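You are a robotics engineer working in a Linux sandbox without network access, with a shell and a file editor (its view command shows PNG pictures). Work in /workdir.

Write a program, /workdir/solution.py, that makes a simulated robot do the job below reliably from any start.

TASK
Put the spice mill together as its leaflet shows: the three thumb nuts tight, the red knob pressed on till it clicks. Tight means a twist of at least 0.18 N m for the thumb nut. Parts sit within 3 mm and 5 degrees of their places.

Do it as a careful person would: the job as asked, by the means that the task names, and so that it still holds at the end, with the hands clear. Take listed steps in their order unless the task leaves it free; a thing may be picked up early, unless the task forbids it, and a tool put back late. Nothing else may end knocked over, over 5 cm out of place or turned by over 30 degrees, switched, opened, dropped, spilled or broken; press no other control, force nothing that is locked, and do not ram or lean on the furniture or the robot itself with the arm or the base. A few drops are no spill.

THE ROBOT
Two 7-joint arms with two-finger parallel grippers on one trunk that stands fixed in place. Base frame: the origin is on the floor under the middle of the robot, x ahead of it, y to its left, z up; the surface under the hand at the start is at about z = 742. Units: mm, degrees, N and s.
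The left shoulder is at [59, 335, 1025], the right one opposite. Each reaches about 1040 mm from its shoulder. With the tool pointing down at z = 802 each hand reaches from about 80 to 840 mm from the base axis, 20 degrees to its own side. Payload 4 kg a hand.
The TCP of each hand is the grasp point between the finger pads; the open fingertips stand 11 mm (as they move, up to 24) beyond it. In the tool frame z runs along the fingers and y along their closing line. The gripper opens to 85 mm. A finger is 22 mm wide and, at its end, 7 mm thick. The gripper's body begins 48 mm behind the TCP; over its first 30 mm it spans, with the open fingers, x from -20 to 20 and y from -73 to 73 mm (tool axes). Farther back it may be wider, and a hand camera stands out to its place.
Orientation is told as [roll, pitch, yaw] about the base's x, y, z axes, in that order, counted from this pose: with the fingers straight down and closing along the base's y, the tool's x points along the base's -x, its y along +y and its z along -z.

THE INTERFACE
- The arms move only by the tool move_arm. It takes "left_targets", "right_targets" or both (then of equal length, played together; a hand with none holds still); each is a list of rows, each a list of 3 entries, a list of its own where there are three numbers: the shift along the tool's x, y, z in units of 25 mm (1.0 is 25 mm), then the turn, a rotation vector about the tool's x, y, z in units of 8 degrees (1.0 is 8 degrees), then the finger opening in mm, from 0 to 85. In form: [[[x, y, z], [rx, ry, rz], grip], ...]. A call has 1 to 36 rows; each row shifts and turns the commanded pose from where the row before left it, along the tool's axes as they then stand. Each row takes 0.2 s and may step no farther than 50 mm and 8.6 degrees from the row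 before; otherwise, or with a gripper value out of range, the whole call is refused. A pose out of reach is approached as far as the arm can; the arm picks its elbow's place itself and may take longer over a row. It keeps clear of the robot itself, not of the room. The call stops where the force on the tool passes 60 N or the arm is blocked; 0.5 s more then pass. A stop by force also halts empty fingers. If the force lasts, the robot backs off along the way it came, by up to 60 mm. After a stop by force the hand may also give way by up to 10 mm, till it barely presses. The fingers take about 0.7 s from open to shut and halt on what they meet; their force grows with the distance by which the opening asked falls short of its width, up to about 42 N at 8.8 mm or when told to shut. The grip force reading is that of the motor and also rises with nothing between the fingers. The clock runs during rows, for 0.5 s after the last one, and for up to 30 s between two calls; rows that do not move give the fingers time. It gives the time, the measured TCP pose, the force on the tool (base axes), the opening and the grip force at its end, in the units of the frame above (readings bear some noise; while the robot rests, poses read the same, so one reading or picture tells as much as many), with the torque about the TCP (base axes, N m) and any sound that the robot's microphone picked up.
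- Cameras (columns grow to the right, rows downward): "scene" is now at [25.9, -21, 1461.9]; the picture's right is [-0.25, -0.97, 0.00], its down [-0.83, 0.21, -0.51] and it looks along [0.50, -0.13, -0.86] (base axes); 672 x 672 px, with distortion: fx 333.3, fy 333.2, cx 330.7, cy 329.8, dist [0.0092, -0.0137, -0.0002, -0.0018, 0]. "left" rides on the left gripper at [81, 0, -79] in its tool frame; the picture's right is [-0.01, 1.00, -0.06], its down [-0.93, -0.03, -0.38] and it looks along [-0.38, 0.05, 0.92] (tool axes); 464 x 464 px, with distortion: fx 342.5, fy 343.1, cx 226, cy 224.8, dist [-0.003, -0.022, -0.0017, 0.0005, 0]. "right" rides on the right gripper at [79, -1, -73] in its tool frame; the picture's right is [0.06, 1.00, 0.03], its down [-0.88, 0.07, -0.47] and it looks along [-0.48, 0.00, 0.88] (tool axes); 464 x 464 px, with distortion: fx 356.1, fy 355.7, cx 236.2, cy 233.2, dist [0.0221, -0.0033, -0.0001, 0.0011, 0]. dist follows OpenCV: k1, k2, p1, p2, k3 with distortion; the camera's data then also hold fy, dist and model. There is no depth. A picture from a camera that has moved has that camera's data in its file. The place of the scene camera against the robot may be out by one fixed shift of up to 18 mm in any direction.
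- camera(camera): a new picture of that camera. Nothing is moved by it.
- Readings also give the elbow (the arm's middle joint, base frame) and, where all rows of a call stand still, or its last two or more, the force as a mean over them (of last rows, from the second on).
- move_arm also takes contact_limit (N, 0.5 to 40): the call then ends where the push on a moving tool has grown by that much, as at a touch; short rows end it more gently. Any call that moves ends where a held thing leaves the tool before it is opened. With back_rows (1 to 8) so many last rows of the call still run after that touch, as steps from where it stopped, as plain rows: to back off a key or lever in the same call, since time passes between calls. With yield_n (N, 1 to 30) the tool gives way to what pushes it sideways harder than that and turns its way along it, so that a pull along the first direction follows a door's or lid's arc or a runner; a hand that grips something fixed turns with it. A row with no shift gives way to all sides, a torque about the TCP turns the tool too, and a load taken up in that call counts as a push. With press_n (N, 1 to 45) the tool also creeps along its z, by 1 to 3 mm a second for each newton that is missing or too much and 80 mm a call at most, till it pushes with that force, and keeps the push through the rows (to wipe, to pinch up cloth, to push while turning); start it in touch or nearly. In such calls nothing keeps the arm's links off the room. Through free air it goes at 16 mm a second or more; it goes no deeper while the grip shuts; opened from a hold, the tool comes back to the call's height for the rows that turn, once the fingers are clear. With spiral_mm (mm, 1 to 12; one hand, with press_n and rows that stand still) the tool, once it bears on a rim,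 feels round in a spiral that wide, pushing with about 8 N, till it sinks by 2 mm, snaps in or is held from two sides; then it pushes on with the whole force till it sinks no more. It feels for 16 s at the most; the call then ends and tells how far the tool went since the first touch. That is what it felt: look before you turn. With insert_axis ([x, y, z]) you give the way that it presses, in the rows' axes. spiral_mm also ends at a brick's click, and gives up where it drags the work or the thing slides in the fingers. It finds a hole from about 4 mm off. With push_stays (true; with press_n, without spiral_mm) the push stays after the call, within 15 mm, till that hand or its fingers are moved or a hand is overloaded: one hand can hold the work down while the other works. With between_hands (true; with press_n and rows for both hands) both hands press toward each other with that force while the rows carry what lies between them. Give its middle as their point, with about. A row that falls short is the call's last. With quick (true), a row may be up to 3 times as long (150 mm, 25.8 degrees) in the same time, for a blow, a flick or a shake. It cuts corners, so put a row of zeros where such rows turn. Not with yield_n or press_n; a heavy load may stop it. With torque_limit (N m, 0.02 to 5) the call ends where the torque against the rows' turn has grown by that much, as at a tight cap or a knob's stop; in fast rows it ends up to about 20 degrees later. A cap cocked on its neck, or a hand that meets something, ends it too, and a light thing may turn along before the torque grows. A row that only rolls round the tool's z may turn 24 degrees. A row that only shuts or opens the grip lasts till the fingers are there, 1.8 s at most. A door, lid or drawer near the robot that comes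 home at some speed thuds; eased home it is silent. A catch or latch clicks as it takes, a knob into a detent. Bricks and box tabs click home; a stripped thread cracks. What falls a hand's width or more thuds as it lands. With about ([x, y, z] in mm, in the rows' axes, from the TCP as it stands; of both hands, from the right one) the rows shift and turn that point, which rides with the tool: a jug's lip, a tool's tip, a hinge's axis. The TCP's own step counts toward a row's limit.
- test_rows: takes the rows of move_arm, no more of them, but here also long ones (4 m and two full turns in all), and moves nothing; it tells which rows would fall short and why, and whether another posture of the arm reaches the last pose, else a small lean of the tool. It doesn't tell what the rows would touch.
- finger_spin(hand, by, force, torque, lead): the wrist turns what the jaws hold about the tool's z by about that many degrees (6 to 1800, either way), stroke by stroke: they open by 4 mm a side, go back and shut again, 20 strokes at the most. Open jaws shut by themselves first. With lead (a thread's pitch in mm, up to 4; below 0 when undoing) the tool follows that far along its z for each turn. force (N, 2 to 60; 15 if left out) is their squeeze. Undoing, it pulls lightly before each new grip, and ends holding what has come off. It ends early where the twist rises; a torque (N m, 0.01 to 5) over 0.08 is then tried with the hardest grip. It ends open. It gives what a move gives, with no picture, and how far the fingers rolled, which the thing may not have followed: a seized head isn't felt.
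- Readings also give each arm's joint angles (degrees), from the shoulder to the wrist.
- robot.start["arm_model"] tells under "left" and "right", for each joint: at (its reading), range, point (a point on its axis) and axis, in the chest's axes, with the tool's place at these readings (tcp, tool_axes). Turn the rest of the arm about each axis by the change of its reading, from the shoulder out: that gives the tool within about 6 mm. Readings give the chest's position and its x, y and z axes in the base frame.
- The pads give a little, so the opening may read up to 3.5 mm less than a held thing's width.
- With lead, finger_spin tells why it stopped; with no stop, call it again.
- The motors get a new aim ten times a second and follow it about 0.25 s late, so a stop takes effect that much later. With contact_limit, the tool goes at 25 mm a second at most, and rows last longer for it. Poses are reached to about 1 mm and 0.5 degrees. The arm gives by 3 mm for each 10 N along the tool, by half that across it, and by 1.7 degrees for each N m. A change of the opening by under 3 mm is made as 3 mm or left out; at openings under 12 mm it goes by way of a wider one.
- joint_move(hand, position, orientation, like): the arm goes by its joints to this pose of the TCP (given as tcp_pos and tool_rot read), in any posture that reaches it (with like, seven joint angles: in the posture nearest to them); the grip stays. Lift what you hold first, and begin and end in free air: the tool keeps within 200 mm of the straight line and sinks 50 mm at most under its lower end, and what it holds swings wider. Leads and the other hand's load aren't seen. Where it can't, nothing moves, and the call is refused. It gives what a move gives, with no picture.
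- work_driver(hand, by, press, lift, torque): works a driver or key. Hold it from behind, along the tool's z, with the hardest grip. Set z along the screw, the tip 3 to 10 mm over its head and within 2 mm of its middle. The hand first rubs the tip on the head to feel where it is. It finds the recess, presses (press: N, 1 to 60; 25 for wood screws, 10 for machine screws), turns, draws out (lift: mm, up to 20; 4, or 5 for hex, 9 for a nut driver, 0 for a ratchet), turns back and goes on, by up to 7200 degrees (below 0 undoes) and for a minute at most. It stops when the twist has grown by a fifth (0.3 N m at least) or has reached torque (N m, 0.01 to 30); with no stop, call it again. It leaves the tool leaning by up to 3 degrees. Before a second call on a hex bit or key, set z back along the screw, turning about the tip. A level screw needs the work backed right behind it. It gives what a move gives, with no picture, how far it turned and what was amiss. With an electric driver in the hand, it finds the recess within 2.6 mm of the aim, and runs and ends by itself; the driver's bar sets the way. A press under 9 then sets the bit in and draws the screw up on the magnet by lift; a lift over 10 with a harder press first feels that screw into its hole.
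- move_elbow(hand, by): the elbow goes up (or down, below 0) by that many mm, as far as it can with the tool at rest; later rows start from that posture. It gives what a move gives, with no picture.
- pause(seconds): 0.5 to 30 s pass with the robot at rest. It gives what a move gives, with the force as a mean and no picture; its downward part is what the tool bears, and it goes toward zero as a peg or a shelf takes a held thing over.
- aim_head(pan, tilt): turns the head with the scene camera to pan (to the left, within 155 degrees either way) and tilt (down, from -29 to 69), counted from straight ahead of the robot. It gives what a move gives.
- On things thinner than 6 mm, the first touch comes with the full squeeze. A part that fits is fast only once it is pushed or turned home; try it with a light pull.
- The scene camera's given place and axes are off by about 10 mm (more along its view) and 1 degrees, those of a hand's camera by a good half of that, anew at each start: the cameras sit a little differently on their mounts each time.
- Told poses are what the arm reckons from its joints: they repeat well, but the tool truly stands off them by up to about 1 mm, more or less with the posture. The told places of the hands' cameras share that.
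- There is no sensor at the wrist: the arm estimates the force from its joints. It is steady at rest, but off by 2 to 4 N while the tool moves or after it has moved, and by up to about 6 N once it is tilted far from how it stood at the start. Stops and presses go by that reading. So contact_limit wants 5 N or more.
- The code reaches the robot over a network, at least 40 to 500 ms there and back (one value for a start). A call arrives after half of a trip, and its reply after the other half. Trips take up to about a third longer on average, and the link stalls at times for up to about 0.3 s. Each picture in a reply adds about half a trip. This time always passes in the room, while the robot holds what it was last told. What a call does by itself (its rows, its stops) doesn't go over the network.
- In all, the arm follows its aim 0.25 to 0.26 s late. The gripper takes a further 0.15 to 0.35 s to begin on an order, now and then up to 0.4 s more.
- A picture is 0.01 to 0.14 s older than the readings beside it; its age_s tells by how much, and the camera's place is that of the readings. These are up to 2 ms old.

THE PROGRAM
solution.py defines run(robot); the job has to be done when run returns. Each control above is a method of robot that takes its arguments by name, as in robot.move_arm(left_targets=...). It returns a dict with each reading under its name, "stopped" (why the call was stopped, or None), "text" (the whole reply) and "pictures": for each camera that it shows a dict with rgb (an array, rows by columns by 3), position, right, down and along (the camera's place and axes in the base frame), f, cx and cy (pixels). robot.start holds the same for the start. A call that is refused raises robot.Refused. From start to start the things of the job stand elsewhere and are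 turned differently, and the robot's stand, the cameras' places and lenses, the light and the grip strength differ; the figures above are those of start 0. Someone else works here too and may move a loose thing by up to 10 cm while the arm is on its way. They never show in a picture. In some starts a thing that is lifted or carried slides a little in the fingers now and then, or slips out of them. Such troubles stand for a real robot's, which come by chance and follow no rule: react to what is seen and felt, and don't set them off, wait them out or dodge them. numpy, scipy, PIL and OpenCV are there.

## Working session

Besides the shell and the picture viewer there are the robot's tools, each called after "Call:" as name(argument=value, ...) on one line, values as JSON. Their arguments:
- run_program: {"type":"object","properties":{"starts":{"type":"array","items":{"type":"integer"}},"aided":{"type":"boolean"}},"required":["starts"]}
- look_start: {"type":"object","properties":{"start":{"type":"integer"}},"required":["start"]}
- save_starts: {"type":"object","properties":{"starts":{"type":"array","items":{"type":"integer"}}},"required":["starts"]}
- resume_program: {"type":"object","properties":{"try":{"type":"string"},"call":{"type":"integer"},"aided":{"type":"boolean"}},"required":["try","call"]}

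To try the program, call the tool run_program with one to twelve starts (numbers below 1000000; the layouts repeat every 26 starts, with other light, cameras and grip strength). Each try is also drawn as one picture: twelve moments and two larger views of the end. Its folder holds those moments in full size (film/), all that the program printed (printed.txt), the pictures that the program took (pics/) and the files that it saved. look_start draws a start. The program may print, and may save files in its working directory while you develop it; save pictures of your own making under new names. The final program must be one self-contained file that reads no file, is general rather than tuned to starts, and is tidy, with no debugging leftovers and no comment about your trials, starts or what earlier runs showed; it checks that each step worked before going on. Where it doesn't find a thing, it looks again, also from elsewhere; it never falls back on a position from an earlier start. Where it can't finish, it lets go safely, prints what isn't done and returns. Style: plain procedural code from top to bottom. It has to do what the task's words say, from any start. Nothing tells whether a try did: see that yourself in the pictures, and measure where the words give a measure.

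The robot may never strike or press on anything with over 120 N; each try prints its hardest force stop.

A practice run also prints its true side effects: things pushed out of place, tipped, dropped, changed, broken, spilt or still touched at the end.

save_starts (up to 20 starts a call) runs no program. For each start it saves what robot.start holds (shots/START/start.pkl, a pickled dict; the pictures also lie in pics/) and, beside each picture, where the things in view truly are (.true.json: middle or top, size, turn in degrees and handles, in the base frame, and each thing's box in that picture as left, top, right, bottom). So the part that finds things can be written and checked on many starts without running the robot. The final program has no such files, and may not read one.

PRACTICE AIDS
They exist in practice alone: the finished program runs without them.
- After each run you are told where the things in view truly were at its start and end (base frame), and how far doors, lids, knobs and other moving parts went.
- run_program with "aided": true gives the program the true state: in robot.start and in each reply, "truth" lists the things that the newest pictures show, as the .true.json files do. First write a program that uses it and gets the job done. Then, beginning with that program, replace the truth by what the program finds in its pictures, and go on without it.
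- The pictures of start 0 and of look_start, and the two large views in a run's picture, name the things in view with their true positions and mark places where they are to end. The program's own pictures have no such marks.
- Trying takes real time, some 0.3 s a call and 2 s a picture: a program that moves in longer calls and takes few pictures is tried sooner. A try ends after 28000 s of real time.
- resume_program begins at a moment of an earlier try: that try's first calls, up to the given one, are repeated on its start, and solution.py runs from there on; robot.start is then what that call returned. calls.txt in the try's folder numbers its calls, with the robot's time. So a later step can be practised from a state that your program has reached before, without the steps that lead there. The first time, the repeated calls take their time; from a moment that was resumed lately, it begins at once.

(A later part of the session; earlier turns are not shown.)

```bash
cd /workdir; python3 - <<'E'
import json,pickle,numpy as np
from scipy.spatial.transform import Rotation as Rot
for i in (26,52,260,27,53):
    T={}
    for c in ['scene','left','right']:
        for t in json.load(open(f'/workdir/shots/{i}/pics/000_{c}.true.json'))['things']:
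            T[(t['name'],tuple(t['centre']))]=t
    print('--',i,[(t['name'][-6:],t['centre'],t.get('yaw'),t.get('tilt')) for t in list(T.values())[:4]], list(T.values())[0]['size'])
np.set_printoptions(precision=2,suppress=True,linewidth=200)
for i in list(range(13))+[26,27,28,29,52,53,54,55,260,261]:
    d=pickle.load(open(f'shots/{i}/start.pkl','rb'))
    s=f'{i} '
    for h in ('left','right'):
        R=Rot.from_euler('xyz',d[h+'_tool_rot'],degrees=True).as_matrix()@np.diag([-1,1,-1.])
        p=d['pictures'][h]
        s+=f"{np.round(d[h+'_tcp_pos'])} {d[h+'_tool_rot'][2]} j7 {d[h+'_joint angles'][6]} cam {np.round(R.T@(p['position']-d[h+'_tcp_pos']))} {R.T@p['along']} f {p['f']} {p['rgb'].shape[0]}| "
    print(s, d['pictures']['scene']['f'])
E
cat > tmp/base.py <<'E'
import pickle, time
import numpy as np
import cv2
from scipy.spatial.transform import Rotation as Rot
np.set_printoptions(precision=2, suppress=True, linewidth=200)
DOWN = np.diag([-1.0, 1.0, -1.0])
SIDE = {'left': 1, 'right': -1}
S = {}

def wrap(a):
    return (a + 180) % 360 - 180

def frame(heading, lean=0.0, roll=0.0):
    return Rot.from_euler('xyz', [roll, lean, heading + 180], degrees=True).as_matrix() @ DOWN

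def note(r):
    S['last'] = r
    return r

def pose(hand):
    r = S['last']
    a = r[hand + '_tool_rot']
    return np.array(r[hand + '_tcp_pos'], float), np.array([wrap(a[2] - 180), a[1], a[0]])

def azimuth(hand, p, a):
    w = p - 310 * frame(*a)[:, 2]
    return np.degrees(np.arctan2(w[1] - 335 * SIDE[hand], w[0] - 59))

def rows_between(p0, a0, p1, a1, grip, step=40.0, turn=8.0):
    n = int(max(1, np.ceil(np.linalg.norm(p1 - p0) / step), np.ceil(np.linalg.norm(a1 - a0) / turn)))
    rows = []
    for i in range(n):
        R = frame(*(a0 + (a1 - a0) * i / n))
        R2 = frame(*(a0 + (a1 - a0) * (i + 1) / n))
        rv = Rot.from_matrix(R.T @ R2).as_rotvec()
        rows.append([(R.T @ (p1 - p0) / n / 25).tolist(), (np.degrees(rv) / 8).tolist(), float(grip)])
    return rows

def move(robot, hand, p=None, a=None, grip=None, step=40.0, still=0, **kw):
    p0, a0 = S.get(hand + 'aim') or pose(hand)
    p1 = p0 if p is None else np.array(p, float)
    a1 = a0.copy() if a is None else np.array((list(a) + [0, 0])[:3], float)
    if grip is None:
        grip = S.get(hand + 'grip', 85)
    S[hand + 'grip'] = grip
    az0, az1 = azimuth(hand, p0, a0), azimuth(hand, p1, a1)
    rel0 = -SIDE[hand] * S['last'][hand + '_joint angles'][6]
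    d = wrap(a1[0] - a0[0])
    rel1 = rel0 + d - (az1 - az0)
    if abs(rel1) > 185:
        d -= 360 * np.sign(rel1)
    a1[0] = a0[0] + d
    rows = rows_between(p0, a0, p1, a1, grip, step)
    rows += [[[0, 0, 0], [0, 0, 0], grip]] * still
    S[hand + 'aim'] = (p1, a1)
    for i in range(0, len(rows), 36):
        r = note(robot.move_arm(**{hand + '_targets': rows[i:i + 36]}, **kw))
        if r['stopped']:
            print('stopped', r['stopped'])
            break
    q, b = pose(hand)
    if r['stopped'] or 'press_n' in kw or np.linalg.norm(q - p1) > 5 or np.abs(wrap(b - a1)).max() > 2:
        print('  off', hand, p1, a1, q - p1, wrap(b - a1), extra(r))
        S[hand + 'aim'] = None
    return r

def extra(r):
    return [l for l in r['text'].split('\n') if not l.startswith(('left_', 'right_', 'chest', 'head', 'time', 'truth'))]

def snap(robot, cam, name):
    r = robot.camera(camera=cam)
    pic = r['pictures'][cam]
    pickle.dump({'pic': pic, 'hand': cam, 'truth': r.get('truth'), 'state': {k: v for k, v in S['last'].items() if k not in ('pictures', 'truth')}}, open(name + '.pkl', 'wb'))
    return r

def init(robot):
    note(robot.start)
    for h in SIDE:
        p, a = pose(h)
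        R = frame(*a)
        pic = robot.start['pictures'].get(h) or robot.camera(camera=h)['pictures'][h]
        S[h + 'cam'] = R.T @ (pic['position'] - p), R.T @ pic['along']

def view_pose(hand, target, dist, a):
    c, d = S[hand + 'cam']
    return np.array(target) - frame(*a) @ (c + d * dist)

def stretch(hand, p, a):
    return np.linalg.norm(p - 310 * frame(*a)[:, 2] - [59, 335 * SIDE[hand], 1025])
E
cat tmp/base.py > solution.py; cat >> solution.py <<'E'

def run(robot):
    init(robot)
    t0 = time.time()
    move(robot, 'left', [400, 400, 1060], [0])
    move(robot, 'right', [500, -200, 900], [0])
    print(S['last']['text'])
    for k in range(3):
        r = move(robot, 'right', still=1)
        print('still', *pose('right'), r['right_force'])
    for ax in range(3):
        for d in [.3] * 8 + [-.3] * 10:
            p, a = S['rightaim']
            r = move(robot, 'right', p + np.eye(3)[ax] * d)
            print(ax, S['rightaim'][0], pose('right')[0] - S['rightaim'][0], pose('right')[1], r['right_force'], r['right_torque'])
    print(time.time() - t0)
    rng = np.random.default_rng(0)
    for k in range(6):
        goal = np.array([500, -150, 900]) + rng.uniform(-1, 1, 3) * [80, 80, 30]
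        ga = np.array([rng.uniform(-60, 90), 0, 0])
        move(robot, 'right', goal, ga)
        for j in range(4):
            q, b = pose('right')
            print(k, j, q - goal, wrap(b - ga), S['last']['right_force'])
            p, a = S['rightaim']
            move(robot, 'right', p + (goal - q), a + wrap(ga - b))
    print(time.time() - t0)
    r = robot.test_rows(right_targets=[[[20, 0, 0], [0, 0, 0], 85]])
    print(r)
    for g in (60, 40, 20, 10, 0, 30):
        r = move(robot, 'right', grip=g)
        print(g, r['right_opening'], r['right_grip_force'], r['time'])
E
```

```text
-- 26 [('l body', [662.0, -45.0, 816.0], -82.0, 0), ('drawer', [559.0, 178.0, 758.0], -6.0, 0), ('g ring', [470.0, -278.0, 751.0], -78.0, 0), ('g cone', [726.0, 165.0, 756.0], 158.0, 0)] [174.0, 126.0, 149.0]
-- 52 [('l body', [662.0, -45.0, 816.0], -82.0, 0), ('drawer', [559.0, 178.0, 758.0], -6.0, 0), ('g ring', [470.0, -278.0, 751.0], -78.0, 0), ('g cone', [726.0, 165.0, 756.0], 158.0, 0)] [174.0, 126.0, 149.0]
-- 260 [('l body', [662.0, -45.0, 816.0], -82.0, 0), ('drawer', [559.0, 178.0, 758.0], -6.0, 0), ('g ring', [470.0, -278.0, 751.0], -78.0, 0), ('g cone', [726.0, 165.0, 756.0], 158.0, 0)] [174.0, 126.0, 149.0]
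-- 27 [('l body', [720.0, 88.0, 810.0], 2.0, 0), ('drawer', [587.0, 338.0, 754.0], 105.0, 0), ('g ring', [613.0, -322.0, 747.0], -21.0, 0), ('g cone', [450.0, 28.0, 753.0], -68.0, 0)] [166.0, 120.0, 142.0]
-- 53 [('l body', [720.0, 88.0, 810.0], 2.0, 0), ('drawer', [587.0, 338.0, 754.0], 105.0, 0), ('g ring', [613.0, -322.0, 747.0], -21.0, 0), ('g cone', [450.0, 28.0, 753.0], -68.0, 0)] [166.0, 120.0, 142.0]
0 [ 503.  207. 1052.] 0.0 j7 149.2 cam [ 80.   0. -81.] [-0.38  0.05  0.92] f 342.5 464| [ 430. -165. 1067.] 0.0 j7 145.0 cam [ 79.  -1. -73.] [-0.47  0.    0.88] f 356.1 464|  333.3
1 [ 416.  198. 1078.] 0.0 j7 151.3 cam [ 75.   3. -76.] [-0.36 -0.06  0.93] f 318.2 464| [ 506. -200. 1024.] -0.1 j7 139.0 cam [ 77.  -0. -77.] [-0.5  -0.04  0.87] f 359.2 464|  269.5
2 [ 459.  292. 1100.] 0.1 j7 151.5 cam [ 84.   2. -78.] [-0.42  0.06  0.9 ] f 316.8 464| [ 445. -113. 1103.] 0.0 j7 142.9 cam [ 84.  -2. -78.] [-0.51  0.01  0.86] f 300.7 464|  281.5
3 [ 417.  194. 1094.] -0.1 j7 152.9 cam [ 76.  -3. -77.] [-0.45  0.06  0.89] f 307.3 464| [ 514. -178. 1019.] -0.1 j7 143.6 cam [ 83.   3. -74.] [-0.35  0.01  0.94] f 310.9 464|  351.0
4 [ 497.  220. 1032.] 0.0 j7 140.0 cam [ 83.   2. -77.] [-0.38  0.04  0.92] f 288.0 464| [ 424. -176. 1076.] 0.0 j7 146.9 cam [ 76.   1. -74.] [-0.45  0.    0.89] f 354.5 464|  351.3
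5 [ 506.  198. 1049.] -0.1 j7 152.6 cam [ 78.  -4. -82.] [-0.44  0.05  0.89] f 345.1 464| [ 434. -151. 1102.] 0.0 j7 146.1 cam [ 79.   3. -80.] [-0.5   0.06  0.86] f 321.6 464|  278.8
6 [ 473.  267. 1027.] 0.0 j7 155.8 cam [ 84.  -4. -78.] [-0.37  0.02  0.93] f 346.6 464| [ 453.  -77. 1105.] -0.1 j7 142.1 cam [ 78.  -0. -76.] [-0.39  0.01  0.92] f 307.9 464|  332.8
7 [ 417.  195. 1086.] 0.2 j7 151.2 cam [ 73.   1. -75.] [-0.47 -0.03  0.88] f 369.6 464| [ 487. -240. 1052.] 0.0 j7 150.5 cam [ 77.  -7. -76.] [-0.47 -0.03  0.88] f 291.4 464|  283.1
8 [ 450.   95. 1050.] -0.1 j7 140.8 cam [ 78.  -3. -75.] [-0.42  0.03  0.91] f 331.0 464| [ 509. -366. 1024.] 0.0 j7 -147.5 cam [ 77.  -6. -80.] [-0.41 -0.    0.91] f 362.0 464|  290.7
9 [ 479.  257. 1034.] 0.1 j7 146.5 cam [ 76.   5. -79.] [-0.47  0.03  0.88] f 306.1 464| [ 437. -143. 1084.] 0.0 j7 142.2 cam [ 80.  -6. -80.] [-0.41 -0.03  0.91] f 327.0 464|  347.0
10 [ 456.   58. 1004.] 0.0 j7 136.8 cam [ 77.  -4. -80.] [-0.43 -0.02  0.9 ] f 300.6 464| [ 528. -338. 1004.] -0.1 j7 142.0 cam [ 81.   4. -76.] [-0.41 -0.06  0.91] f 319.8 464|  262.9
11 [ 512.  183. 1036.] -0.1 j7 147.8 cam [ 80.   4. -81.] [-0.37  0.01  0.93] f 329.9 464| [ 426. -174. 1089.] 0.0 j7 146.7 cam [ 80.  -4. -74.] [-0.4  -0.01  0.91] f 299.7 464|  277.6
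12 [ 429.  166. 1077.] -0.1 j7 146.6 cam [ 79.  -4. -82.] [-0.35  0.02  0.94] f 305.2 464| [ 512. -182. 1031.] -0.1 j7 145.3 cam [ 77.   1. -79.] [-0.49  0.02  0.87] f 318.8 464|  252.7
26 [ 485.  246. 1022.] 0.1 j7 138.1 cam [ 79.  -5. -75.] [-0.46 -0.01  0.89] f 304.2 464| [ 406. -216. 1094.] 0.0 j7 154.2 cam [ 84.  -0. -79.] [-0.48  0.03  0.88] f 359.7 464|  314.9
27 [ 495.  225. 1060.] 0.0 j7 152.0 cam [ 78.   6. -80.] [-0.46 -0.06  0.88] f 343.0 464| [ 435. -148. 1082.] 0.2 j7 143.0 cam [ 77.  -2. -77.] [-0.45  0.07  0.89] f 318.8 464|  371.6
28 [ 459.  293. 1023.] 0.0 j7 152.3 cam [ 78.   0. -77.] [-0.43 -0.07  0.9 ] f 354.6 464| [ 441. -129. 1086.] 0.0 j7 144.2 cam [ 76.   1. -73.] [-0.48  0.07  0.87] f 365.5 464|  323.5
29 [ 476.  340. 1012.] -0.1 j7 -155.1 cam [ 74.  -4. -78.] [-0.43 -0.03  0.9 ] f 367.0 464| [ 522. -149. 1021.] 0.0 j7 143.6 cam [ 75.  -5. -76.] [-0.49 -0.05  0.87] f 307.7 464|  322.4
52 [ 424.  179. 1080.] 0.1 j7 149.2 cam [ 81.  -5. -79.] [-0.38  0.02  0.92] f 339.3 464| [ 412. -203. 1085.] -0.1 j7 151.6 cam [ 83.   5. -80.] [-0.46  0.05  0.89] f 303.6 464|  333.3
53 [ 495.  311. 1022.] 0.1 j7 145.3 cam [ 77.  -2. -82.] [-0.36 -0.03  0.93] f 331.7 464| [ 433. -154. 1050.] 0.1 j7 143.0 cam [ 82.  -1. -74.] [-0.51 -0.01  0.86] f 290.8 464|  273.7
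54 [ 505.  202. 1036.] 0.0 j7 146.5 cam [ 73.  -0. -76.] [-0.48  0.    0.88] f 301.5 464| [ 500. -213. 1030.] -0.1 j7 139.8 cam [ 82.  -7. -74.] [-0.49 -0.06  0.87] f 305.3 464|  349.9
55 [ 389.  243. 1108.] 0.0 j7 144.5 cam [ 78.  -6. -81.] [-0.44 -0.03  0.89] f 319.7 464| [ 432. -156. 1072.] 0.0 j7 143.8 cam [ 81.  -2. -80.] [-0.4  -0.06  0.91] f 326.1 464|  305.8
260 [ 530.  240. 1010.] 0.1 j7 145.0 cam [ 78.   3. -81.] [-0.36  0.05  0.93] f 326.2 464| [ 492. -233. 1040.] -0.2 j7 142.0 cam [ 76.   3. -79.] [-0.49 -0.06  0.87] f 334.0 464|  303.9
261 [ 453.  300. 1056.] 0.1 j7 129.4 cam [ 84.   7. -80.] [-0.48  0.06  0.88] f 310.4 464| [ 524. -143. 1010.] 0.1 j7 142.4 cam [ 84.   1. -79.] [-0.44 -0.03  0.9 ] f 287.5 464|  329.3
```

Call:
run_program(starts=[0])

```text
start 0: the program ran to its end; ended at 97 s after 96 calls; force stops 0; side effects: none; picture: runs/005_start0/film.png
truly, at the start (base frame, mm): spice mill body middle [662.0, -45.0, 816.0], turned -82.0 degrees; mill drawer middle [559.0, 178.0, 758.0], turned -6.0 degrees; grinding ring middle [470.0, -278.0, 751.0], turned -78.0 degrees; grinding cone middle [726.0, 165.0, 756.0], turned 158.0 degrees; brass hopper middle [776.0, 0.0, 768.0], turned 109.0 degrees; spindle sleeve middle [636.0, 95.0, 761.0], turned 107.0 degrees; hopper cover middle [461.0, -14.0, 751.0], turned -44.0 degrees; crank middle [586.0, -216.0, 753.0], turned -121.0 degrees; thumb nut middle [604.0, -301.0, 749.0], turned 150.0 degrees; thumb nut middle [500.0, -156.0, 749.0], turned -10.0 degrees; thumb nut middle [573.0, -377.0, 749.0], turned -157.0 degrees; crank knob middle [720.0, 119.0, 754.0], turned -111.0 degrees; red napkin middle [702.0, 405.0, 767.0], its own corners [[750.0, 496.0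, 743.0], [680.0, 435.0, 742.0], [686.0, 292.0, 742.0], [756.0, 444.0, 742.0]], 17% lying open
truly, at the end (base frame, mm): spice mill body middle [662.0, -45.0, 816.0], turned -82.0 degrees; mill drawer middle [559.0, 178.0, 758.0], turned -6.0 degrees; grinding ring middle [470.0, -278.0, 751.0], turned -78.0 degrees; grinding cone middle [726.0, 165.0, 756.0], turned 158.0 degrees; brass hopper middle [776.0, 0.0, 768.0], turned 109.0 degrees; spindle sleeve middle [636.0, 95.0, 761.0], turned 107.0 degrees; hopper cover middle [461.0, -14.0, 751.0], turned -44.0 degrees; crank middle [586.0, -216.0, 753.0], turned -121.0 degrees; thumb nut middle [500.0, -156.0, 749.0], turned -10.0 degrees; thumb nut middle [573.0, -377.0, 749.0], turned -157.0 degrees; crank knob middle [720.0, 119.0, 754.0], turned -111.0 degrees; red napkin middle [702.0, 405.0, 767.0], its own corners [[750.0, 496.0, 743.0], [680.0, 435.0, 742.0], [686.0, 292.0, 742.0], [756.0, 444.0, 742.0]], 17% lying open
, -0.4] [-0.33, -0.15, -0.14]
2 [ 499.4 -200.6  900.6] [-0.2 -0.3 -0.8] [-0.3 -0.2  0. ] [-0.6, 2.2, -0.5] [-0.33, -0.14, -0.14]
2 [ 499.4 -200.6  900.3] [-0.5  0.  -1.6] [-0.3 -0.2  0. ] [-0.6, 2.8, 0.5] [-0.42, -0.13, -0.16]
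2 [ 499.4 -200.6  900. ] [-0.6 -0.1 -1.3] [-0.3 -0.2  0. ] [-0.6, 2.8, 0.4] [-0.41, -0.13, -0.17]
2 [ 499.4 -200.6  899.7] [-0.5 -0.1 -0.9] [-0.3 -0.2  0. ] [-0.6, 2.8, 0.5] [-0.41, -0.13, -0.16]
2 [ 499.4 -200.6  899.4] [-0.5  0.  -0.7] [-0.3 -0.2  0. ] [-0.6, 2.9, 0.4] [-0.42, -0.13, -0.16]
34.56158947944641
0 0 [-0.61 -0.17 -1.36] [-0.48 -0.1   0.1 ] [0.3, 0.7, 0.0]
0 1 [ 0.49 -0.67 -0.46] [ 0.12 -0.1   0.1 ] [-0.1, 0.0, -1.5]
0 2 [-0.41  0.43  0.24] [ 0.12  0.3  -0.2 ] [0.2, -0.7, 0.1]
0 3 [1.19 0.43 0.44] [ 0.12 -0.1   0.1 ] [-0.3, 0.3, -0.7]
1 0 [-0.52 -0.44 -1.8 ] [-0.12 -0.3   0.  ] [-1.1, -0.3, -2.0]
1 1 [0.08 0.36 0.1 ] [-0.22  0.3  -0.2 ] [-0.5, 0.0, -1.4]
1 2 [ 0.48 -0.04 -0.2 ] [ 0.28 -0.2   0.  ] [-1.1, 0.1, -0.7]
1 3 [ 0.08 -0.04 -0.4 ] [-0.22  0.    0.5 ] [-0.6, -0.4, -0.7]
2 0 [-0.18 -0.11 -2.35] [-0.41  0.4   0.1 ] [-0.4, -1.0, 0.2]
2 1 [-0.08 -0.41 -0.15] [ 0.19 -0.3   0.1 ] [-0.7, -0.6, -0.3]
2 2 [0.42 0.79 0.05] [ 0.19  0.   -0.3 ] [-0.7, -0.3, 0.9]
2 3 [-0.58 -0.21  0.35] [-0.11  0.1   0.3 ] [-1.8, 1.0, 0.6]
3 0 [-1.08  0.23 -2.28] [-0.25 -0.3   0.1 ] [-1.5, 0.4, -0.8]
3 1 [ 0.42 -0.67  0.52] [0.05 0.4  0.  ] [-2.2, 0.0, -2.0]
3 2 [-0.68  0.03 -0.88] [ 0.05 -0.2   0.2 ] [-1.8, -0.6, -1.6]
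3 3 [ 0.72 -0.37  0.52] [ 0.05 -0.1   0.1 ] [-1.8, 0.2, -1.3]
4 0 [-0.51 -0.13 -1.98] [-0.2  0.   0.3] [-2.2, 0.2, 0.4]
4 1 [-0.51 -0.43 -0.18] [ 0.2  0.2 -0.3] [-2.5, 0.6, 0.9]
4 2 [0.29 0.77 0.32] [-0.3 -0.4  0. ] [-1.8, 0.1, -0.5]
4 3 [ 0.39 -0.53 -0.28] [0.2 0.  0.2] [-0.4, 1.2, -0.1]
5 0 [-0.73 -0.19 -1.94] [-0.38  0.1   0.1 ] [-0.7, 1.2, 0.6]
5 1 [-0.43  1.01  0.26] [0.12 0.1  0.1 ] [-1.4, 2.1, -1.8]
5 2 [ 0.17  0.01 -0.04] [ 0.02 -0.3  -0.4 ] [-2.2, 0.8, -0.8]
5 3 [ 0.27  0.21 -0.14] [0.12 0.1  0.  ] [-2.7, -0.6, -0.9]
53.91445231437683
{'stopped': None, 'text': 'right hand would fall short: row 1 (row 1: joint 4 at its end (1 is at the shoulder); short by 164.0 mm and 0.0 degrees; no clear posture reaches the last pose from here)', 'right hand would fall short': 'row 1 (row 1: joint 4 at its end (1 is at the shoulder); short by 164.0 mm and 0.0 degrees; no clear posture reaches the last pose from here)', 'pictures': {}}
60 60.5 0.1 90.6
40 40.3 0.0 91.8
20 20.0 0.1 93.0
10 10.1 0.0 94.2
0 0.0 31.1 95.4
30 30.1 0.0 96.8
```

```bash
cd /workdir; cat $(ls -d runs/* | tail -1)/printed.txt
```

```text
time: 10.4
left_tcp_pos: [399.6, 399.5, 1059.2]
left_tool_rot: [0.2, 0.0, 179.9]
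left_force: [-0.7, 0.2, 1.0]
left_torque: [0.0, -0.18, -0.04]
left_opening: 85.1
left_grip_force: 0.0
left_joint angles: [-18.2, 5.9, -7.0, 98.0, 0.5, 76.2, 11.2]
left_elbow: [98.0, 347.9, 1443.0]
right_tcp_pos: [499.7, -200.6, 898.2]
right_tool_rot: [-0.1, -0.3, 179.5]
right_force: [-1.2, -1.2, 1.0]
right_torque: [0.1, -0.03, 0.16]
right_opening: 85.1
right_grip_force: 0.1
right_joint angles: [17.9, 29.1, 2.6, 96.8, -1.7, 54.3, -15.1]
right_elbow: [257.1, -272.0, 1392.0]
right joints allow a turn about the tool's z of: [220.0, -250.0]
chest position: [0.1, -0.0, 1024.8]
chest axes: [[1.0, 0.0, 0.0], [0.0, 1.0, 0.0], [0.0, 0.0, 1.0]]
head pan, tilt: [-14.4, 59.2]
still [ 499.7 -200.8  898.6] [-0.3 -0.2  0. ] [-1.2, -1.2, 1.0]
still [ 499.7 -200.8  898.6] [-0.3 -0.2  0. ] [-1.3, -1.3, 1.0]
still [ 499.7 -200.8  898.6] [-0.3 -0.2  0. ] [-1.3, -1.2, 1.0]
0 [ 500.3 -200.   900. ] [-0.6 -0.8 -1.4] [-0.3 -0.2  0. ] [-1.3, -1.2, 1.0] [0.1, -0.03, 0.16]
0 [ 500.6 -200.   900. ] [-0.9 -0.8 -1.4] [-0.3 -0.2  0. ] [-1.2, -1.2, 1.0] [0.11, -0.03, 0.16]
0 [ 500.9 -200.   900. ] [-0.4 -0.2 -1.5] [-0.3 -0.2  0. ] [-2.0, -0.6, 1.0] [-0.04, -0.18, 0.07]
0 [ 501.2 -200.   900. ] [-0.6 -0.2 -1.3] [-0.3 -0.2  0. ] [-2.0, -0.6, 1.0] [-0.05, -0.18, 0.08]
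0 [ 501.5 -200.   900. ] [-0.  -0.5 -1. ] [-0.3 -0.2  0. ] [-2.2, -1.0, 1.0] [0.01, -0.22, 0.09]
0 [ 501.8 -200.   900. ] [-0.4 -0.5 -1.1] [-0.3 -0.2  0. ] [-2.2, -1.0, 0.9] [0.0, -0.22, 0.09]
0 [ 502.1 -200.   900. ] [-0.7 -0.5 -1.1] [-0.3 -0.2  0. ] [-2.3, -1.1, 1.0] [0.01, -0.23, 0.1]
0 [ 502.4 -200.   900. ] [-1.  -0.5 -1.1] [-0.3 -0.2  0. ] [-2.3, -1.0, 0.9] [0.0, -0.22, 0.1]
0 [ 502.1 -200.   900. ] [-0.7 -0.5 -1.1] [-0.3 -0.2  0. ] [-2.3, -1.0, 1.0] [0.01, -0.24, 0.1]
0 [ 501.8 -200.   900. ] [-0.4 -0.5 -1.1] [-0.3 -0.2  0. ] [-2.4, -1.0, 0.9] [0.0, -0.24, 0.09]
0 [ 501.5 -200.   900. ] [-0.1 -0.5 -1.1] [-0.3 -0.2  0. ] [-2.3, -1.0, 1.0] [0.01, -0.22, 0.1]
0 [ 501.2 -200.   900. ] [ 0.2 -0.5 -1.1] [-0.3 -0.2  0. ] [-2.3, -1.0, 1.0] [0.0, -0.23, 0.09]
0 [ 500.9 -200.   900. ] [-0.4 -0.4 -1.1] [-0.2 -0.2  0. ] [-2.5, -0.5, 0.0] [-0.04, -0.31, 0.03]
0 [ 500.6 -200.   900. ] [-0.1 -0.5 -1. ] [-0.3 -0.2  0. ] [-2.5, -0.5, 0.0] [-0.04, -0.31, 0.03]
0 [ 500.3 -200.   900. ] [ 0.2 -0.5 -1.1] [-0.3 -0.2  0. ] [-2.5, -0.6, -0.1] [-0.03, -0.32, 0.04]
0 [ 500. -200.  900.] [-0.6  0.1 -1.4] [-0.2 -0.2  0. ] [-1.5, -0.7, 0.2] [-0.03, -0.27, -0.04]
0 [ 499.7 -200.   900. ] [-0.3  0.  -1.3] [-0.3 -0.2  0. ] [-1.5, -0.7, 0.2] [-0.03, -0.28, -0.03]
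0 [ 499.4 -200.   900. ] [ 0.   0.  -1.4] [-0.3 -0.2  0. ] [-1.5, -0.7, 0.2] [-0.03, -0.28, -0.04]
1 [ 499.4 -199.7  900. ] [ 0.  -0.3 -1.4] [-0.3 -0.2  0. ] [-1.5, -0.7, 0.2] [-0.03, -0.28, -0.04]
1 [ 499.4 -199.4  900. ] [ 0.  -0.6 -1.4] [-0.3 -0.2  0. ] [-1.5, -0.7, 0.2] [-0.03, -0.27, -0.04]
1 [ 499.4 -199.1  900. ] [ 0.2 -0.1 -0.9] [-0.3 -0.2  0. ] [-1.0, -0.8, 0.7] [-0.01, -0.25, -0.07]
1 [ 499.4 -198.8  900. ] [ 0.1 -0.3 -1.2] [-0.3 -0.2  0. ] [-1.2, -0.8, 0.2] [0.03, -0.28, -0.08]
1 [ 499.4 -198.5  900. ] [ 0.1 -0.7 -1.1] [-0.3 -0.2  0. ] [-1.3, -0.8, 0.3] [0.03, -0.28, -0.08]
1 [ 499.4 -198.2  900. ] [-0.7 -0.4 -1.2] [-0.2 -0.2  0. ] [-1.2, 0.4, 0.6] [-0.1, -0.25, -0.12]
1 [ 499.4 -197.9  900. ] [-0.6 -0.  -1. ] [-0.2 -0.2  0. ] [-1.2, 0.8, 0.0] [-0.13, -0.27, -0.12]
1 [ 499.4 -197.6  900. ] [-0.5 -0.3 -1.2] [-0.3 -0.2  0. ] [-1.2, 0.8, 0.1] [-0.13, -0.28, -0.12]
1 [ 499.4 -197.9  900. ] [-0.5 -0.1 -1.1] [-0.3 -0.2  0. ] [-1.3, 0.7, 0.1] [-0.13, -0.28, -0.12]
1 [ 499.4 -198.2  900. ] [-0.5  0.3 -1.1] [-0.3 -0.2  0. ] [-1.3, 0.8, 0.1] [-0.13, -0.29, -0.11]
1 [ 499.4 -198.5  900. ] [-0.9 -0.4 -1.3] [-0.3 -0.2  0. ] [-0.5, 1.6, 0.0] [-0.19, -0.16, -0.17]
1 [ 499.4 -198.8  900. ] [-0.9 -0.  -1.3] [-0.3 -0.2  0. ] [-0.5, 1.6, 0.0] [-0.2, -0.17, -0.18]
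1 [ 499.4 -199.1  900. ] [ 0.1  0.4 -0.9] [-0.2 -0.1  0. ] [-0.1, 2.0, -0.4] [-0.29, -0.08, -0.16]
1 [ 499.4 -199.4  900. ] [-0.1 -0.9 -1.1] [-0.3 -0.2  0. ] [0.3, 1.9, -0.5] [-0.2, 0.07, -0.22]
1 [ 499.4 -199.7  900. ] [-0.1 -0.4 -0.9] [-0.3 -0.2  0. ] [0.3, 1.9, -0.5] [-0.2, 0.06, -0.21]
1 [ 499.4 -200.   900. ] [-0.1 -0.2 -1. ] [-0.3 -0.2  0. ] [0.3, 1.9, -0.5] [-0.2, 0.07, -0.22]
1 [ 499.4 -200.3  900. ] [-0.1  0.2 -0.9] [-0.3 -0.2  0. ] [0.2, 1.9, -0.5] [-0.2, 0.05, -0.21]
1 [ 499.4 -200.6  900. ] [-0.2 -0.6 -1.2] [-0.3 -0.2  0. ] [0.1, 2.2, -1.1] [-0.26, 0.07, -0.21]
2 [ 499.4 -200.6  900.3] [-0.2 -0.5 -1.5] [-0.3 -0.2  0. ] [0.1, 2.2, -1.2] [-0.27, 0.07, -0.21]
2 [ 499.4 -200.6  900.6] [-0.3 -0.3 -0.8] [-0.3 -0.2  0. ] [-0.5, 1.6, -0.9] [-0.18, -0.01, -0.19]
2 [ 499.4 -200.6  900.9] [-0.3 -0.3 -1. ] [-0.3 -0.2  0. ] [-0.5, 1.5, -0.9] [-0.17, -0.01, -0.2]
2 [ 499.4 -200.6  901.2] [-0.3 -0.3 -1.4] [-0.3 -0.2  0. ] [-0.5, 1.5, -0.9] [-0.18, -0.01, -0.2]
2 [ 499.4 -200.6  901.5] [-0.3 -0.3 -1.7] [-0.3 -0.2  0. ] [-0.5, 1.5, -1.0] [-0.18, -0.01, -0.2]
2 [ 499.4 -200.6  901.8] [-0.4 -0.3 -0.9] [-0.3 -0.2  0. ] [-0.6, 1.3, -0.4] [-0.18, -0.03, -0.26]
2 [ 499.4 -200.6  902.1] [-0.4 -0.3 -1.3] [-0.3 -0.2  0. ] [-0.6, 1.3, -0.4] [-0.2, -0.02, -0.25]
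2 [ 499.4 -200.6  902.4] [-0.4 -0.3 -1.6] [-0.3 -0.2  0. ] [-0.5, 1.4, -0.5] [-0.21, -0.02, -0.26]
2 [ 499.4 -200.6  902.1] [-0.4 -0.3 -1.3] [-0.3 -0.2  0. ] [-0.5, 1.3, -0.4] [-0.2, -0.02, -0.26]
2 [ 499.4 -200.6  901.8] [-0.4 -0.3 -1. ] [-0.3 -0.2  0. ] [-0.6, 1.3, -0.4] [-0.19, -0.02, -0.26]
2 [ 499.4 -200.6  901.5] [-0.4 -0.3 -0.7] [-0.3 -0.2  0. ] [-0.6, 1.4, -0.4] [-0.2, -0.03, -0.26]
2 [ 499.4 -200.6  901.2] [-0.2 -0.3 -1.5] [-0.3 -0.2  0. ] [-0.7, 2.2, -0.5] [-0.34, -0.15, -0.14]
2 [ 499.4 -200.6  900.9] [-0.2 -0.3 -1.1] [-0.3 -0.2  0. ] [-0.7, 2.2, -0.4] [-0.33, -0.15, -0.14]
2 [ 499.4 -200.6  900.6] [-0.2 -0.3 -0.8] [-0.3 -0.2  0. ] [-0.6, 2.2, -0.5] [-0.33, -0.14, -0.14]
2 [ 499.4 -200.6  900.3] [-0.5  0.  -1.6] [-0.3 -0.2  0. ] [-0.6, 2.8, 0.5] [-0.42, -0.13, -0.16]
2 [ 499.4 -200.6  900. ] [-0.6 -0.1 -1.3] [-0.3 -0.2  0. ] [-0.6, 2.8, 0.4] [-0.41, -0.13, -0.17]
2 [ 499.4 -200.6  899.7] [-0.5 -0.1 -0.9] [-0.3 -0.2  0. ] [-0.6, 2.8, 0.5] [-0.41, -0.13, -0.16]
2 [ 499.4 -200.6  899.4] [-0.5  0.  -0.7] [-0.3 -0.2  0. ] [-0.6, 2.9, 0.4] [-0.42, -0.13, -0.16]
34.56158947944641
0 0 [-0.61 -0.17 -1.36] [-0.48 -0.1   0.1 ] [0.3, 0.7, 0.0]
0 1 [ 0.49 -0.67 -0.46] [ 0.12 -0.1   0.1 ] [-0.1, 0.0, -1.5]
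0 2 [-0.41  0.43  0.24] [ 0.12  0.3  -0.2 ] [0.2, -0.7, 0.1]
0 3 [1.19 0.43 0.44] [ 0.12 -0.1   0.1 ] [-0.3, 0.3, -0.7]
1 0 [-0.52 -0.44 -1.8 ] [-0.12 -0.3   0.  ] [-1.1, -0.3, -2.0]
1 1 [0.08 0.36 0.1 ] [-0.22  0.3  -0.2 ] [-0.5, 0.0, -1.4]
1 2 [ 0.48 -0.04 -0.2 ] [ 0.28 -0.2   0.  ] [-1.1, 0.1, -0.7]
1 3 [ 0.08 -0.04 -0.4 ] [-0.22  0.    0.5 ] [-0.6, -0.4, -0.7]
2 0 [-0.18 -0.11 -2.35] [-0.41  0.4   0.1 ] [-0.4, -1.0, 0.2]
2 1 [-0.08 -0.41 -0.15] [ 0.19 -0.3   0.1 ] [-0.7, -0.6, -0.3]
2 2 [0.42 0.79 0.05] [ 0.19  0.   -0.3 ] [-0.7, -0.3, 0.9]
2 3 [-0.58 -0.21  0.35] [-0.11  0.1   0.3 ] [-1.8, 1.0, 0.6]
3 0 [-1.08  0.23 -2.28] [-0.25 -0.3   0.1 ] [-1.5, 0.4, -0.8]
3 1 [ 0.42 -0.67  0.52] [0.05 0.4  0.  ] [-2.2, 0.0, -2.0]
3 2 [-0.68  0.03 -0.88] [ 0.05 -0.2   0.2 ] [-1.8, -0.6, -1.6]
3 3 [ 0.72 -0.37  0.52] [ 0.05 -0.1   0.1 ] [-1.8, 0.2, -1.3]
4 0 [-0.51 -0.13 -1.98] [-0.2  0.   0.3] [-2.2, 0.2, 0.4]
4 1 [-0.51 -0.43 -0.18] [ 0.2  0.2 -0.3] [-2.5, 0.6, 0.9]
4 2 [0.29 0.77 0.32] [-0.3 -0.4  0. ] [-1.8, 0.1, -0.5]
4 3 [ 0.39 -0.53 -0.28] [0.2 0.  0.2] [-0.4, 1.2, -0.1]
5 0 [-0.73 -0.19 -1.94] [-0.38  0.1   0.1 ] [-0.7, 1.2, 0.6]
5 1 [-0.43  1.01  0.26] [0.12 0.1  0.1 ] [-1.4, 2.1, -1.8]
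5 2 [ 0.17  0.01 -0.04] [ 0.02 -0.3  -0.4 ] [-2.2, 0.8, -0.8]
5 3 [ 0.27  0.21 -0.14] [0.12 0.1  0.  ] [-2.7, -0.6, -0.9]
53.91445231437683
{'stopped': None, 'text': 'right hand would fall short: row 1 (row 1: joint 4 at its end (1 is at the shoulder); short by 164.0 mm and 0.0 degrees; no clear posture reaches the last pose from here)', 'right hand would fall short': 'row 1 (row 1: joint 4 at its end (1 is at the shoulder); short by 164.0 mm and 0.0 degrees; no clear posture reaches the last pose from here)', 'pictures': {}}
60 60.5 0.1 90.6
40 40.3 0.0 91.8
20 20.0 0.1 93.0
10 10.1 0.0 94.2
0 0.0 31.1 95.4
30 30.1 0.0 96.8
```

```bash
cd /workdir; cat tmp/base.py > solution.py; cat >> solution.py <<'E'

def clear(T, hand, p, a):
    R = frame(*a)
    pts = [[x, y, z] for x in (-20, 20) for y in (-55, 0, 55) for z in (15, -20)] + [[x, y, z] for x in (-40, 40) for y in (-75, 0, 75) for z in (-50, -100, -150)] + [[x, y, z] for x in (60, 110) for y in (-30, 30) for z in (-55, -100, -150)]
    P = p + np.array(pts) @ R.T
    for t in T:
        c = np.array(t['centre'])
        if 'size' in t:
            r, top = np.hypot(*t['size'][:2]) / 2 + 25, t['foot_top_z'][1]
        else:
            r, top = 130, t['top_z']
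        if t['name'].endswith('body'):
            if ((np.hypot(*(P - c).T[:2]) < 50) & (P[:, 2] < top + 6)).any():
                return False
            top -= 65
            if P[:, 2].min() < t['foot_top_z'][0] + 15:
                return False
        if ((np.hypot(*(P - c).T[:2]) < r) & (P[:, 2] < top + 6)).any():
            return False
    return P[:, 0].max() < 860 and 300 < stretch(hand, p, a) < 715

def run(robot):
    init(robot)
    T = [t for t in robot.start['truth'] if 'leaflet' not in t['name']]
    z0 = T[0]['foot_top_z'][0]
    k = 0
    for hand in SIDE:
        move(robot, hand, [380, 450 * SIDE[hand], 1030], [0])
    for hand in SIDE:
        for t in T:
            if 'size' not in t or (t['centre'][1] > 0) != (hand == 'left'):
                continue
            c = np.array(t['centre'], float)
            az = azimuth(hand, c, [0, 0, 0])
            if t['name'].endswith('body'):
                V = [(c - [0, 0, 20], 250, [az + h, 5, 0]) for h in (-130, -45, 45, 130)]
                V += [(c + [0, 0, 40], 160, [az + h, -35, 0]) for h in (130, 45, -45, -130)]
                V += [(c - [0, 0, 30], 290, [t['yaw'] + h, -42, 0]) for h in (-90, -60, 0, 90, 180)]
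                V += [(c - [0, 0, 50], 230, [t['yaw'] + h, -30, 0]) for h in (-90, -120)]
            else:
                d = 130 + t['size'][2] / 2 + max(t['size']) * .15
                V = [(c, d, [az + h, l, 0]) for h, l in ((-120, 0), (-40, 25), (40, 0), (120, 0))]
                V += [(c, d + 25, [az + h, -35, 0]) for h in (110, 0, -110)]
            for j, (target, d, a) in enumerate(V):
                p = view_pose(hand, target, d, a)
                if not clear(T, hand, p, a) or abs(wrap(a[0] - azimuth(hand, p, a))) > 165:
                    print('skip', t['name'], j)
                    continue
                move(robot, hand, [p[0], p[1], max(p[2], z0 + 220)], a)
                move(robot, hand, p, a, still=1)
                snap(robot, hand, '%s_%d_%02d' % (t['name'].split()[-1], k, j))
                move(robot, hand, [p[0], p[1], max(p[2], z0 + 220)], a)
            k += 1
        move(robot, hand, [380, 450 * SIDE[hand], 1030], [0])
E
```

```text
(no output)
```

Call:
run_program(starts=[2,11], aided=true)

```text
start 2: the program ran to its end; ended at 312 s after 164 calls; force stops 0; side effects: none; picture: runs/006_start2/film.png
truly, at the start (base frame, mm): spice mill body middle [484.0, 118.0, 813.0], turned -4.0 degrees; mill drawer middle [616.0, 307.0, 749.0], turned 81.0 degrees; grinding ring middle [753.0, -245.0, 740.0], turned 74.0 degrees; grinding cone middle [653.0, 95.0, 747.0], turned -151.0 degrees; brass hopper middle [567.0, -223.0, 760.0], turned -172.0 degrees; spindle sleeve middle [825.0, 60.0, 752.0], turned 70.0 degrees; hopper cover middle [706.0, -36.0, 741.0], turned -29.0 degrees; crank middle [732.0, 198.0, 742.0], turned -44.0 degrees; thumb nut middle [607.0, -59.0, 738.0], turned 50.0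 degrees; thumb nut middle [640.0, -93.0, 738.0], turned 49.0 degrees; thumb nut middle [516.0, -84.0, 738.0], turned -39.0 degrees; crank knob middle [714.0, 322.0, 743.0], turned -143.0 degrees
truly, at the end (base frame, mm): spice mill body middle [484.0, 118.0, 813.0], turned -4.0 degrees; mill drawer middle [616.0, 307.0, 749.0], turned 81.0 degrees; grinding ring middle [753.0, -245.0, 740.0], turned 74.0 degrees; grinding cone middle [653.0, 95.0, 747.0], turned -151.0 degrees; brass hopper middle [567.0, -223.0, 760.0], turned -172.0 degrees; spindle sleeve middle [825.0, 60.0, 752.0], turned 70.0 degrees; hopper cover middle [706.0, -36.0, 741.0], turned -29.0 degrees; crank middle [732.0, 198.0, 742.0], turned -44.0 degrees; thumb nut middle [607.0, -59.0, 738.0], turned 50.0 degrees; thumb nut middle [640.0, -93.0, 738.0], turned 49.0 degrees; thumb nut middle [516.0, -84.0, 738.0], turned -39.0 degrees; crank knob middle [714.0, 322.0, 743.0], turned -143.0 degrees; charcoal basket middle [464.0, -713.0, 756.0], turned -82.0 degrees; red napkin middle [710.0, 494.0, 755.0], its own corners [[755.0, 587.0, 732.0], [687.0, 523.0, 731.0], [700.0, 380.0, 731.0], [763.0, 535.0, 731.0]], 17% lying open
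ched as far as the arm can: row 1 (row 1: joint 4 at its end (1 is at the shoulder); short by 4.0 mm and 6.0 degrees)', "right joints allow a turn about the tool's z of: [260.0, -90.0]"]
  off right [ 544.23 -211.26  951.  ] [-27.57  25.     0.  ] [174.57  -8.24  -4.2 ] [115.17 -57.5    1.8 ] ['right hand out of reach, approached as far as the arm can: row 1 (row 1: joint 4 at its end (1 is at the shoulder); short by 5.0 mm and 4.0 degrees)', "right joints allow a turn about the tool's z of: [250.0, -90.0]"]
skip brass hopper 5
skip hopper cover 0
  off right [702.9  -43.67 951.  ] [64.8  0.   0. ] [-1.2  -1.63  0.2 ] [-3.4  1.4  0. ] ['right hand out of reach, approached as far as the arm can: row 11 (row 11: joint 4 at its end (1 is at the shoulder); short by 2.0 mm and 3.0 degrees)', "right joints allow a turn about the tool's z of: [210.0, -130.0]"]
  off right [702.9  -43.67 951.  ] [64.8  0.   0. ] [ -1.6    0.07 -16.2 ] [0.2 0.1 0.2] ['right hand out of reach, approached as far as the arm can: row 4 (row 4: joint 4 at its end (1 is at the shoulder); short by 15.0 mm and 0.0 degrees)', "right joints allow a turn about the tool's z of: [210.0, -130.0]"]
skip hopper cover 3
skip hopper cover 4
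skip hopper cover 5
  off right [709.55 -80.88 951.  ] [-85.2 -35.    0. ] [ -9.95  35.58 -15.7 ] [146.5  34.5   0.4] ['right hand out of reach, approached as far as the arm can: row 1 (row 1: joint 4 at its end (1 is at the shoulder); short by 2.0 mm and 4.0 degrees)', "right joints allow a turn about the tool's z of: [210.0, -130.0]"]
  off right [709.55 -80.88 797.65] [-85.2 -35.    0. ] [-11.35  33.58 133.85] [142.6  33.9   0.3] ['right hand out of reach, approached as far as the arm can: row 1 (row 1: joint 4 at its end (1 is at the shoulder); short by 4.0 mm and 4.0 degrees)', "right joints allow a turn about the tool's z of: [210.0, -140.0]"]
  off right [709.55 -80.88 951.  ] [-85.2 -35.    0. ] [-12.05  32.78 -19.5 ] [140.4  33.6   0.5] ['right hand out of reach, approached as far as the arm can: row 1 (row 1: joint 4 at its end (1 is at the shoulder); short by 2.0 mm and 5.0 degrees)', "right joints allow a turn about the tool's z of: [200.0, -140.0]"]
skip thumb nut 0
skip thumb nut 1
skip thumb nut 2
skip thumb nut 3
skip thumb nut 4
skip thumb nut 5
skip thumb nut 6
skip thumb nut 1
skip thumb nut 3
skip thumb nut 4
skip thumb nut 5
skip thumb nut 6
skip thumb nut 1
skip thumb nut 2
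skip thumb nut 3
skip thumb nut 4
skip thumb nut 5
skip thumb nut 6

start 11: the program ran to its end; ended at 229 s after 148 calls; force stops 0; side effects: none; picture: runs/006_start11/film.png
truly, at the start (base frame, mm): spice mill body middle [583.0, -21.0, 817.0], turned 176.0 degrees; mill drawer middle [422.0, 75.0, 755.0], turned -34.0 degrees; grinding ring middle [632.0, 294.0, 747.0], turned 141.0 degrees; grinding cone middle [632.0, 107.0, 753.0], turned 176.0 degrees; brass hopper middle [678.0, -278.0, 766.0], turned 96.0 degrees; spindle sleeve middle [690.0, 174.0, 758.0], turned -116.0 degrees; hopper cover middle [721.0, 120.0, 748.0], turned -152.0 degrees; crank middle [450.0, -208.0, 749.0], turned 176.0 degrees; thumb nut middle [740.0, 38.0, 745.0], turned 144.0 degrees; thumb nut middle [761.0, -117.0, 745.0], turned 59.0 degrees; thumb nut middle [506.0, -149.0, 745.0], turned 115.0 degrees; crank knob middle [579.0, 222.0, 750.0], turned 29.0 degrees; red napkin middle [726.0, 398.0, 762.0], its own corners [[780.0, 487.0, 739.0], [706.0, 429.0, 738.0], [705.0, 286.0, 738.0], [783.0, 435.0, 738.0]], 17% lying open
truly, at the end (base frame, mm): spice mill body middle [583.0, -21.0, 817.0], turned 176.0 degrees; mill drawer middle [422.0, 75.0, 755.0], turned -34.0 degrees; grinding ring middle [632.0, 294.0, 747.0], turned 141.0 degrees; grinding cone middle [632.0, 107.0, 753.0], turned 176.0 degrees; brass hopper middle [678.0, -278.0, 766.0], turned 96.0 degrees; spindle sleeve middle [690.0, 174.0, 758.0], turned -116.0 degrees; hopper cover middle [721.0, 120.0, 748.0], turned -152.0 degrees; crank middle [450.0, -208.0, 749.0], turned 176.0 degrees; thumb nut middle [740.0, 38.0, 745.0], turned 144.0 degrees; thumb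 nut middle [761.0, -117.0, 745.0], turned 59.0 degrees; thumb nut middle [506.0, -149.0, 745.0], turned 115.0 degrees; crank knob middle [579.0, 222.0, 750.0], turned 29.0 degrees; charcoal basket middle [384.0, -771.0, 761.0], turned -94.0 degrees; red napkin middle [726.0, 398.0, 762.0], its own corners [[780.0, 487.0, 739.0], [706.0, 429.0, 738.0], [705.0, 286.0, 738.0], [783.0, 435.0, 738.0]], 17% lying open
    0.7 ] [176.44 -40.3    1.2 ] ['right hand out of reach, approached as far as the arm can: row 1 (row 1: joint 6 at its end (1 is at the shoulder); short by 9.0 mm and 6.0 degrees)', "right joints allow a turn about the tool's z of: [210.0, -140.0]"]
  off right [ 674.98 -269.77  858.72] [-114.74    0.      0.  ] [-183.38  189.77   99.18] [172.64 -38.7    1.5 ] ['right hand out of reach, approached as far as the arm can: row 1 (row 1: joint 6 at its end (1 is at the shoulder); short by 7.0 mm and 4.0 degrees)', "right joints allow a turn about the tool's z of: [210.0, -150.0]"]
  off right [ 674.98 -269.77  958.  ] [-114.74    0.      0.  ] [-178.28  186.97    2.8 ] [168.74 -36.9    2.  ] ['right hand out of reach, approached as far as the arm can: row 1 (row 1: joint 6 at its end (1 is at the shoulder); short by 6.0 mm and 4.0 degrees)', "right joints allow a turn about the tool's z of: [210.0, -150.0]"]
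skip brass hopper 5
  off right [ 654.05 -343.56  958.  ] [-104.74  -35.      0.  ] [ -0.85 102.16  -1.6 ] [173.14   0.2    0.  ] ['right hand out of reach, approached as far as the arm can: row 7 (row 7: joint 6 at its end (1 is at the shoulder); short by 4.0 mm and 8.0 degrees)', "right joints allow a turn about the tool's z of: [240.0, -110.0]"]
  off right [ 654.05 -343.56  858.43] [-104.74  -35.      0.  ] [ -1.65 101.16  96.97] [172.14   0.2    0.  ] ['right hand out of reach, approached as far as the arm can: row 1 (row 1: joint 6 at its end (1 is at the shoulder); short by 5.0 mm and 7.0 degrees)', "right joints allow a turn about the tool's z of: [240.0, -120.0]"]
  off right [ 654.05 -343.56  958.  ] [-104.74  -35.      0.  ] [ -3.05 100.36  -2.8 ] [170.74   0.3    0.5 ] ['right hand out of reach, approached as far as the arm can: row 1 (row 1: joint 6 at its end (1 is at the shoulder); short by 4.0 mm and 7.0 degrees)', "right joints allow a turn about the tool's z of: [240.0, -120.0]"]
  off right [ 447.63 -190.84  958.  ] [-102.01    0.      0.  ] [196.97 -51.56  -3.5 ] [164.21 -33.8    0.8 ] ['right hand out of reach, approached as far as the arm can: row 1 (row 1: joint 6 at its end (1 is at the shoulder); short by 4.0 mm and 4.0 degrees)', "right joints allow a turn about the tool's z of: [230.0, -120.0]"]
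skip crank 5
skip thumb nut 0
skip thumb nut 1
skip thumb nut 2
skip thumb nut 3
skip thumb nut 4
skip thumb nut 5
skip thumb nut 6
skip thumb nut 0
skip thumb nut 1
skip thumb nut 3
skip thumb nut 4
skip thumb nut 5
skip thumb nut 6
```

```bash
cd /workdir; ls runs
```

```text
002_start0
003_start0
005_start0
006_start11
006_start2
```

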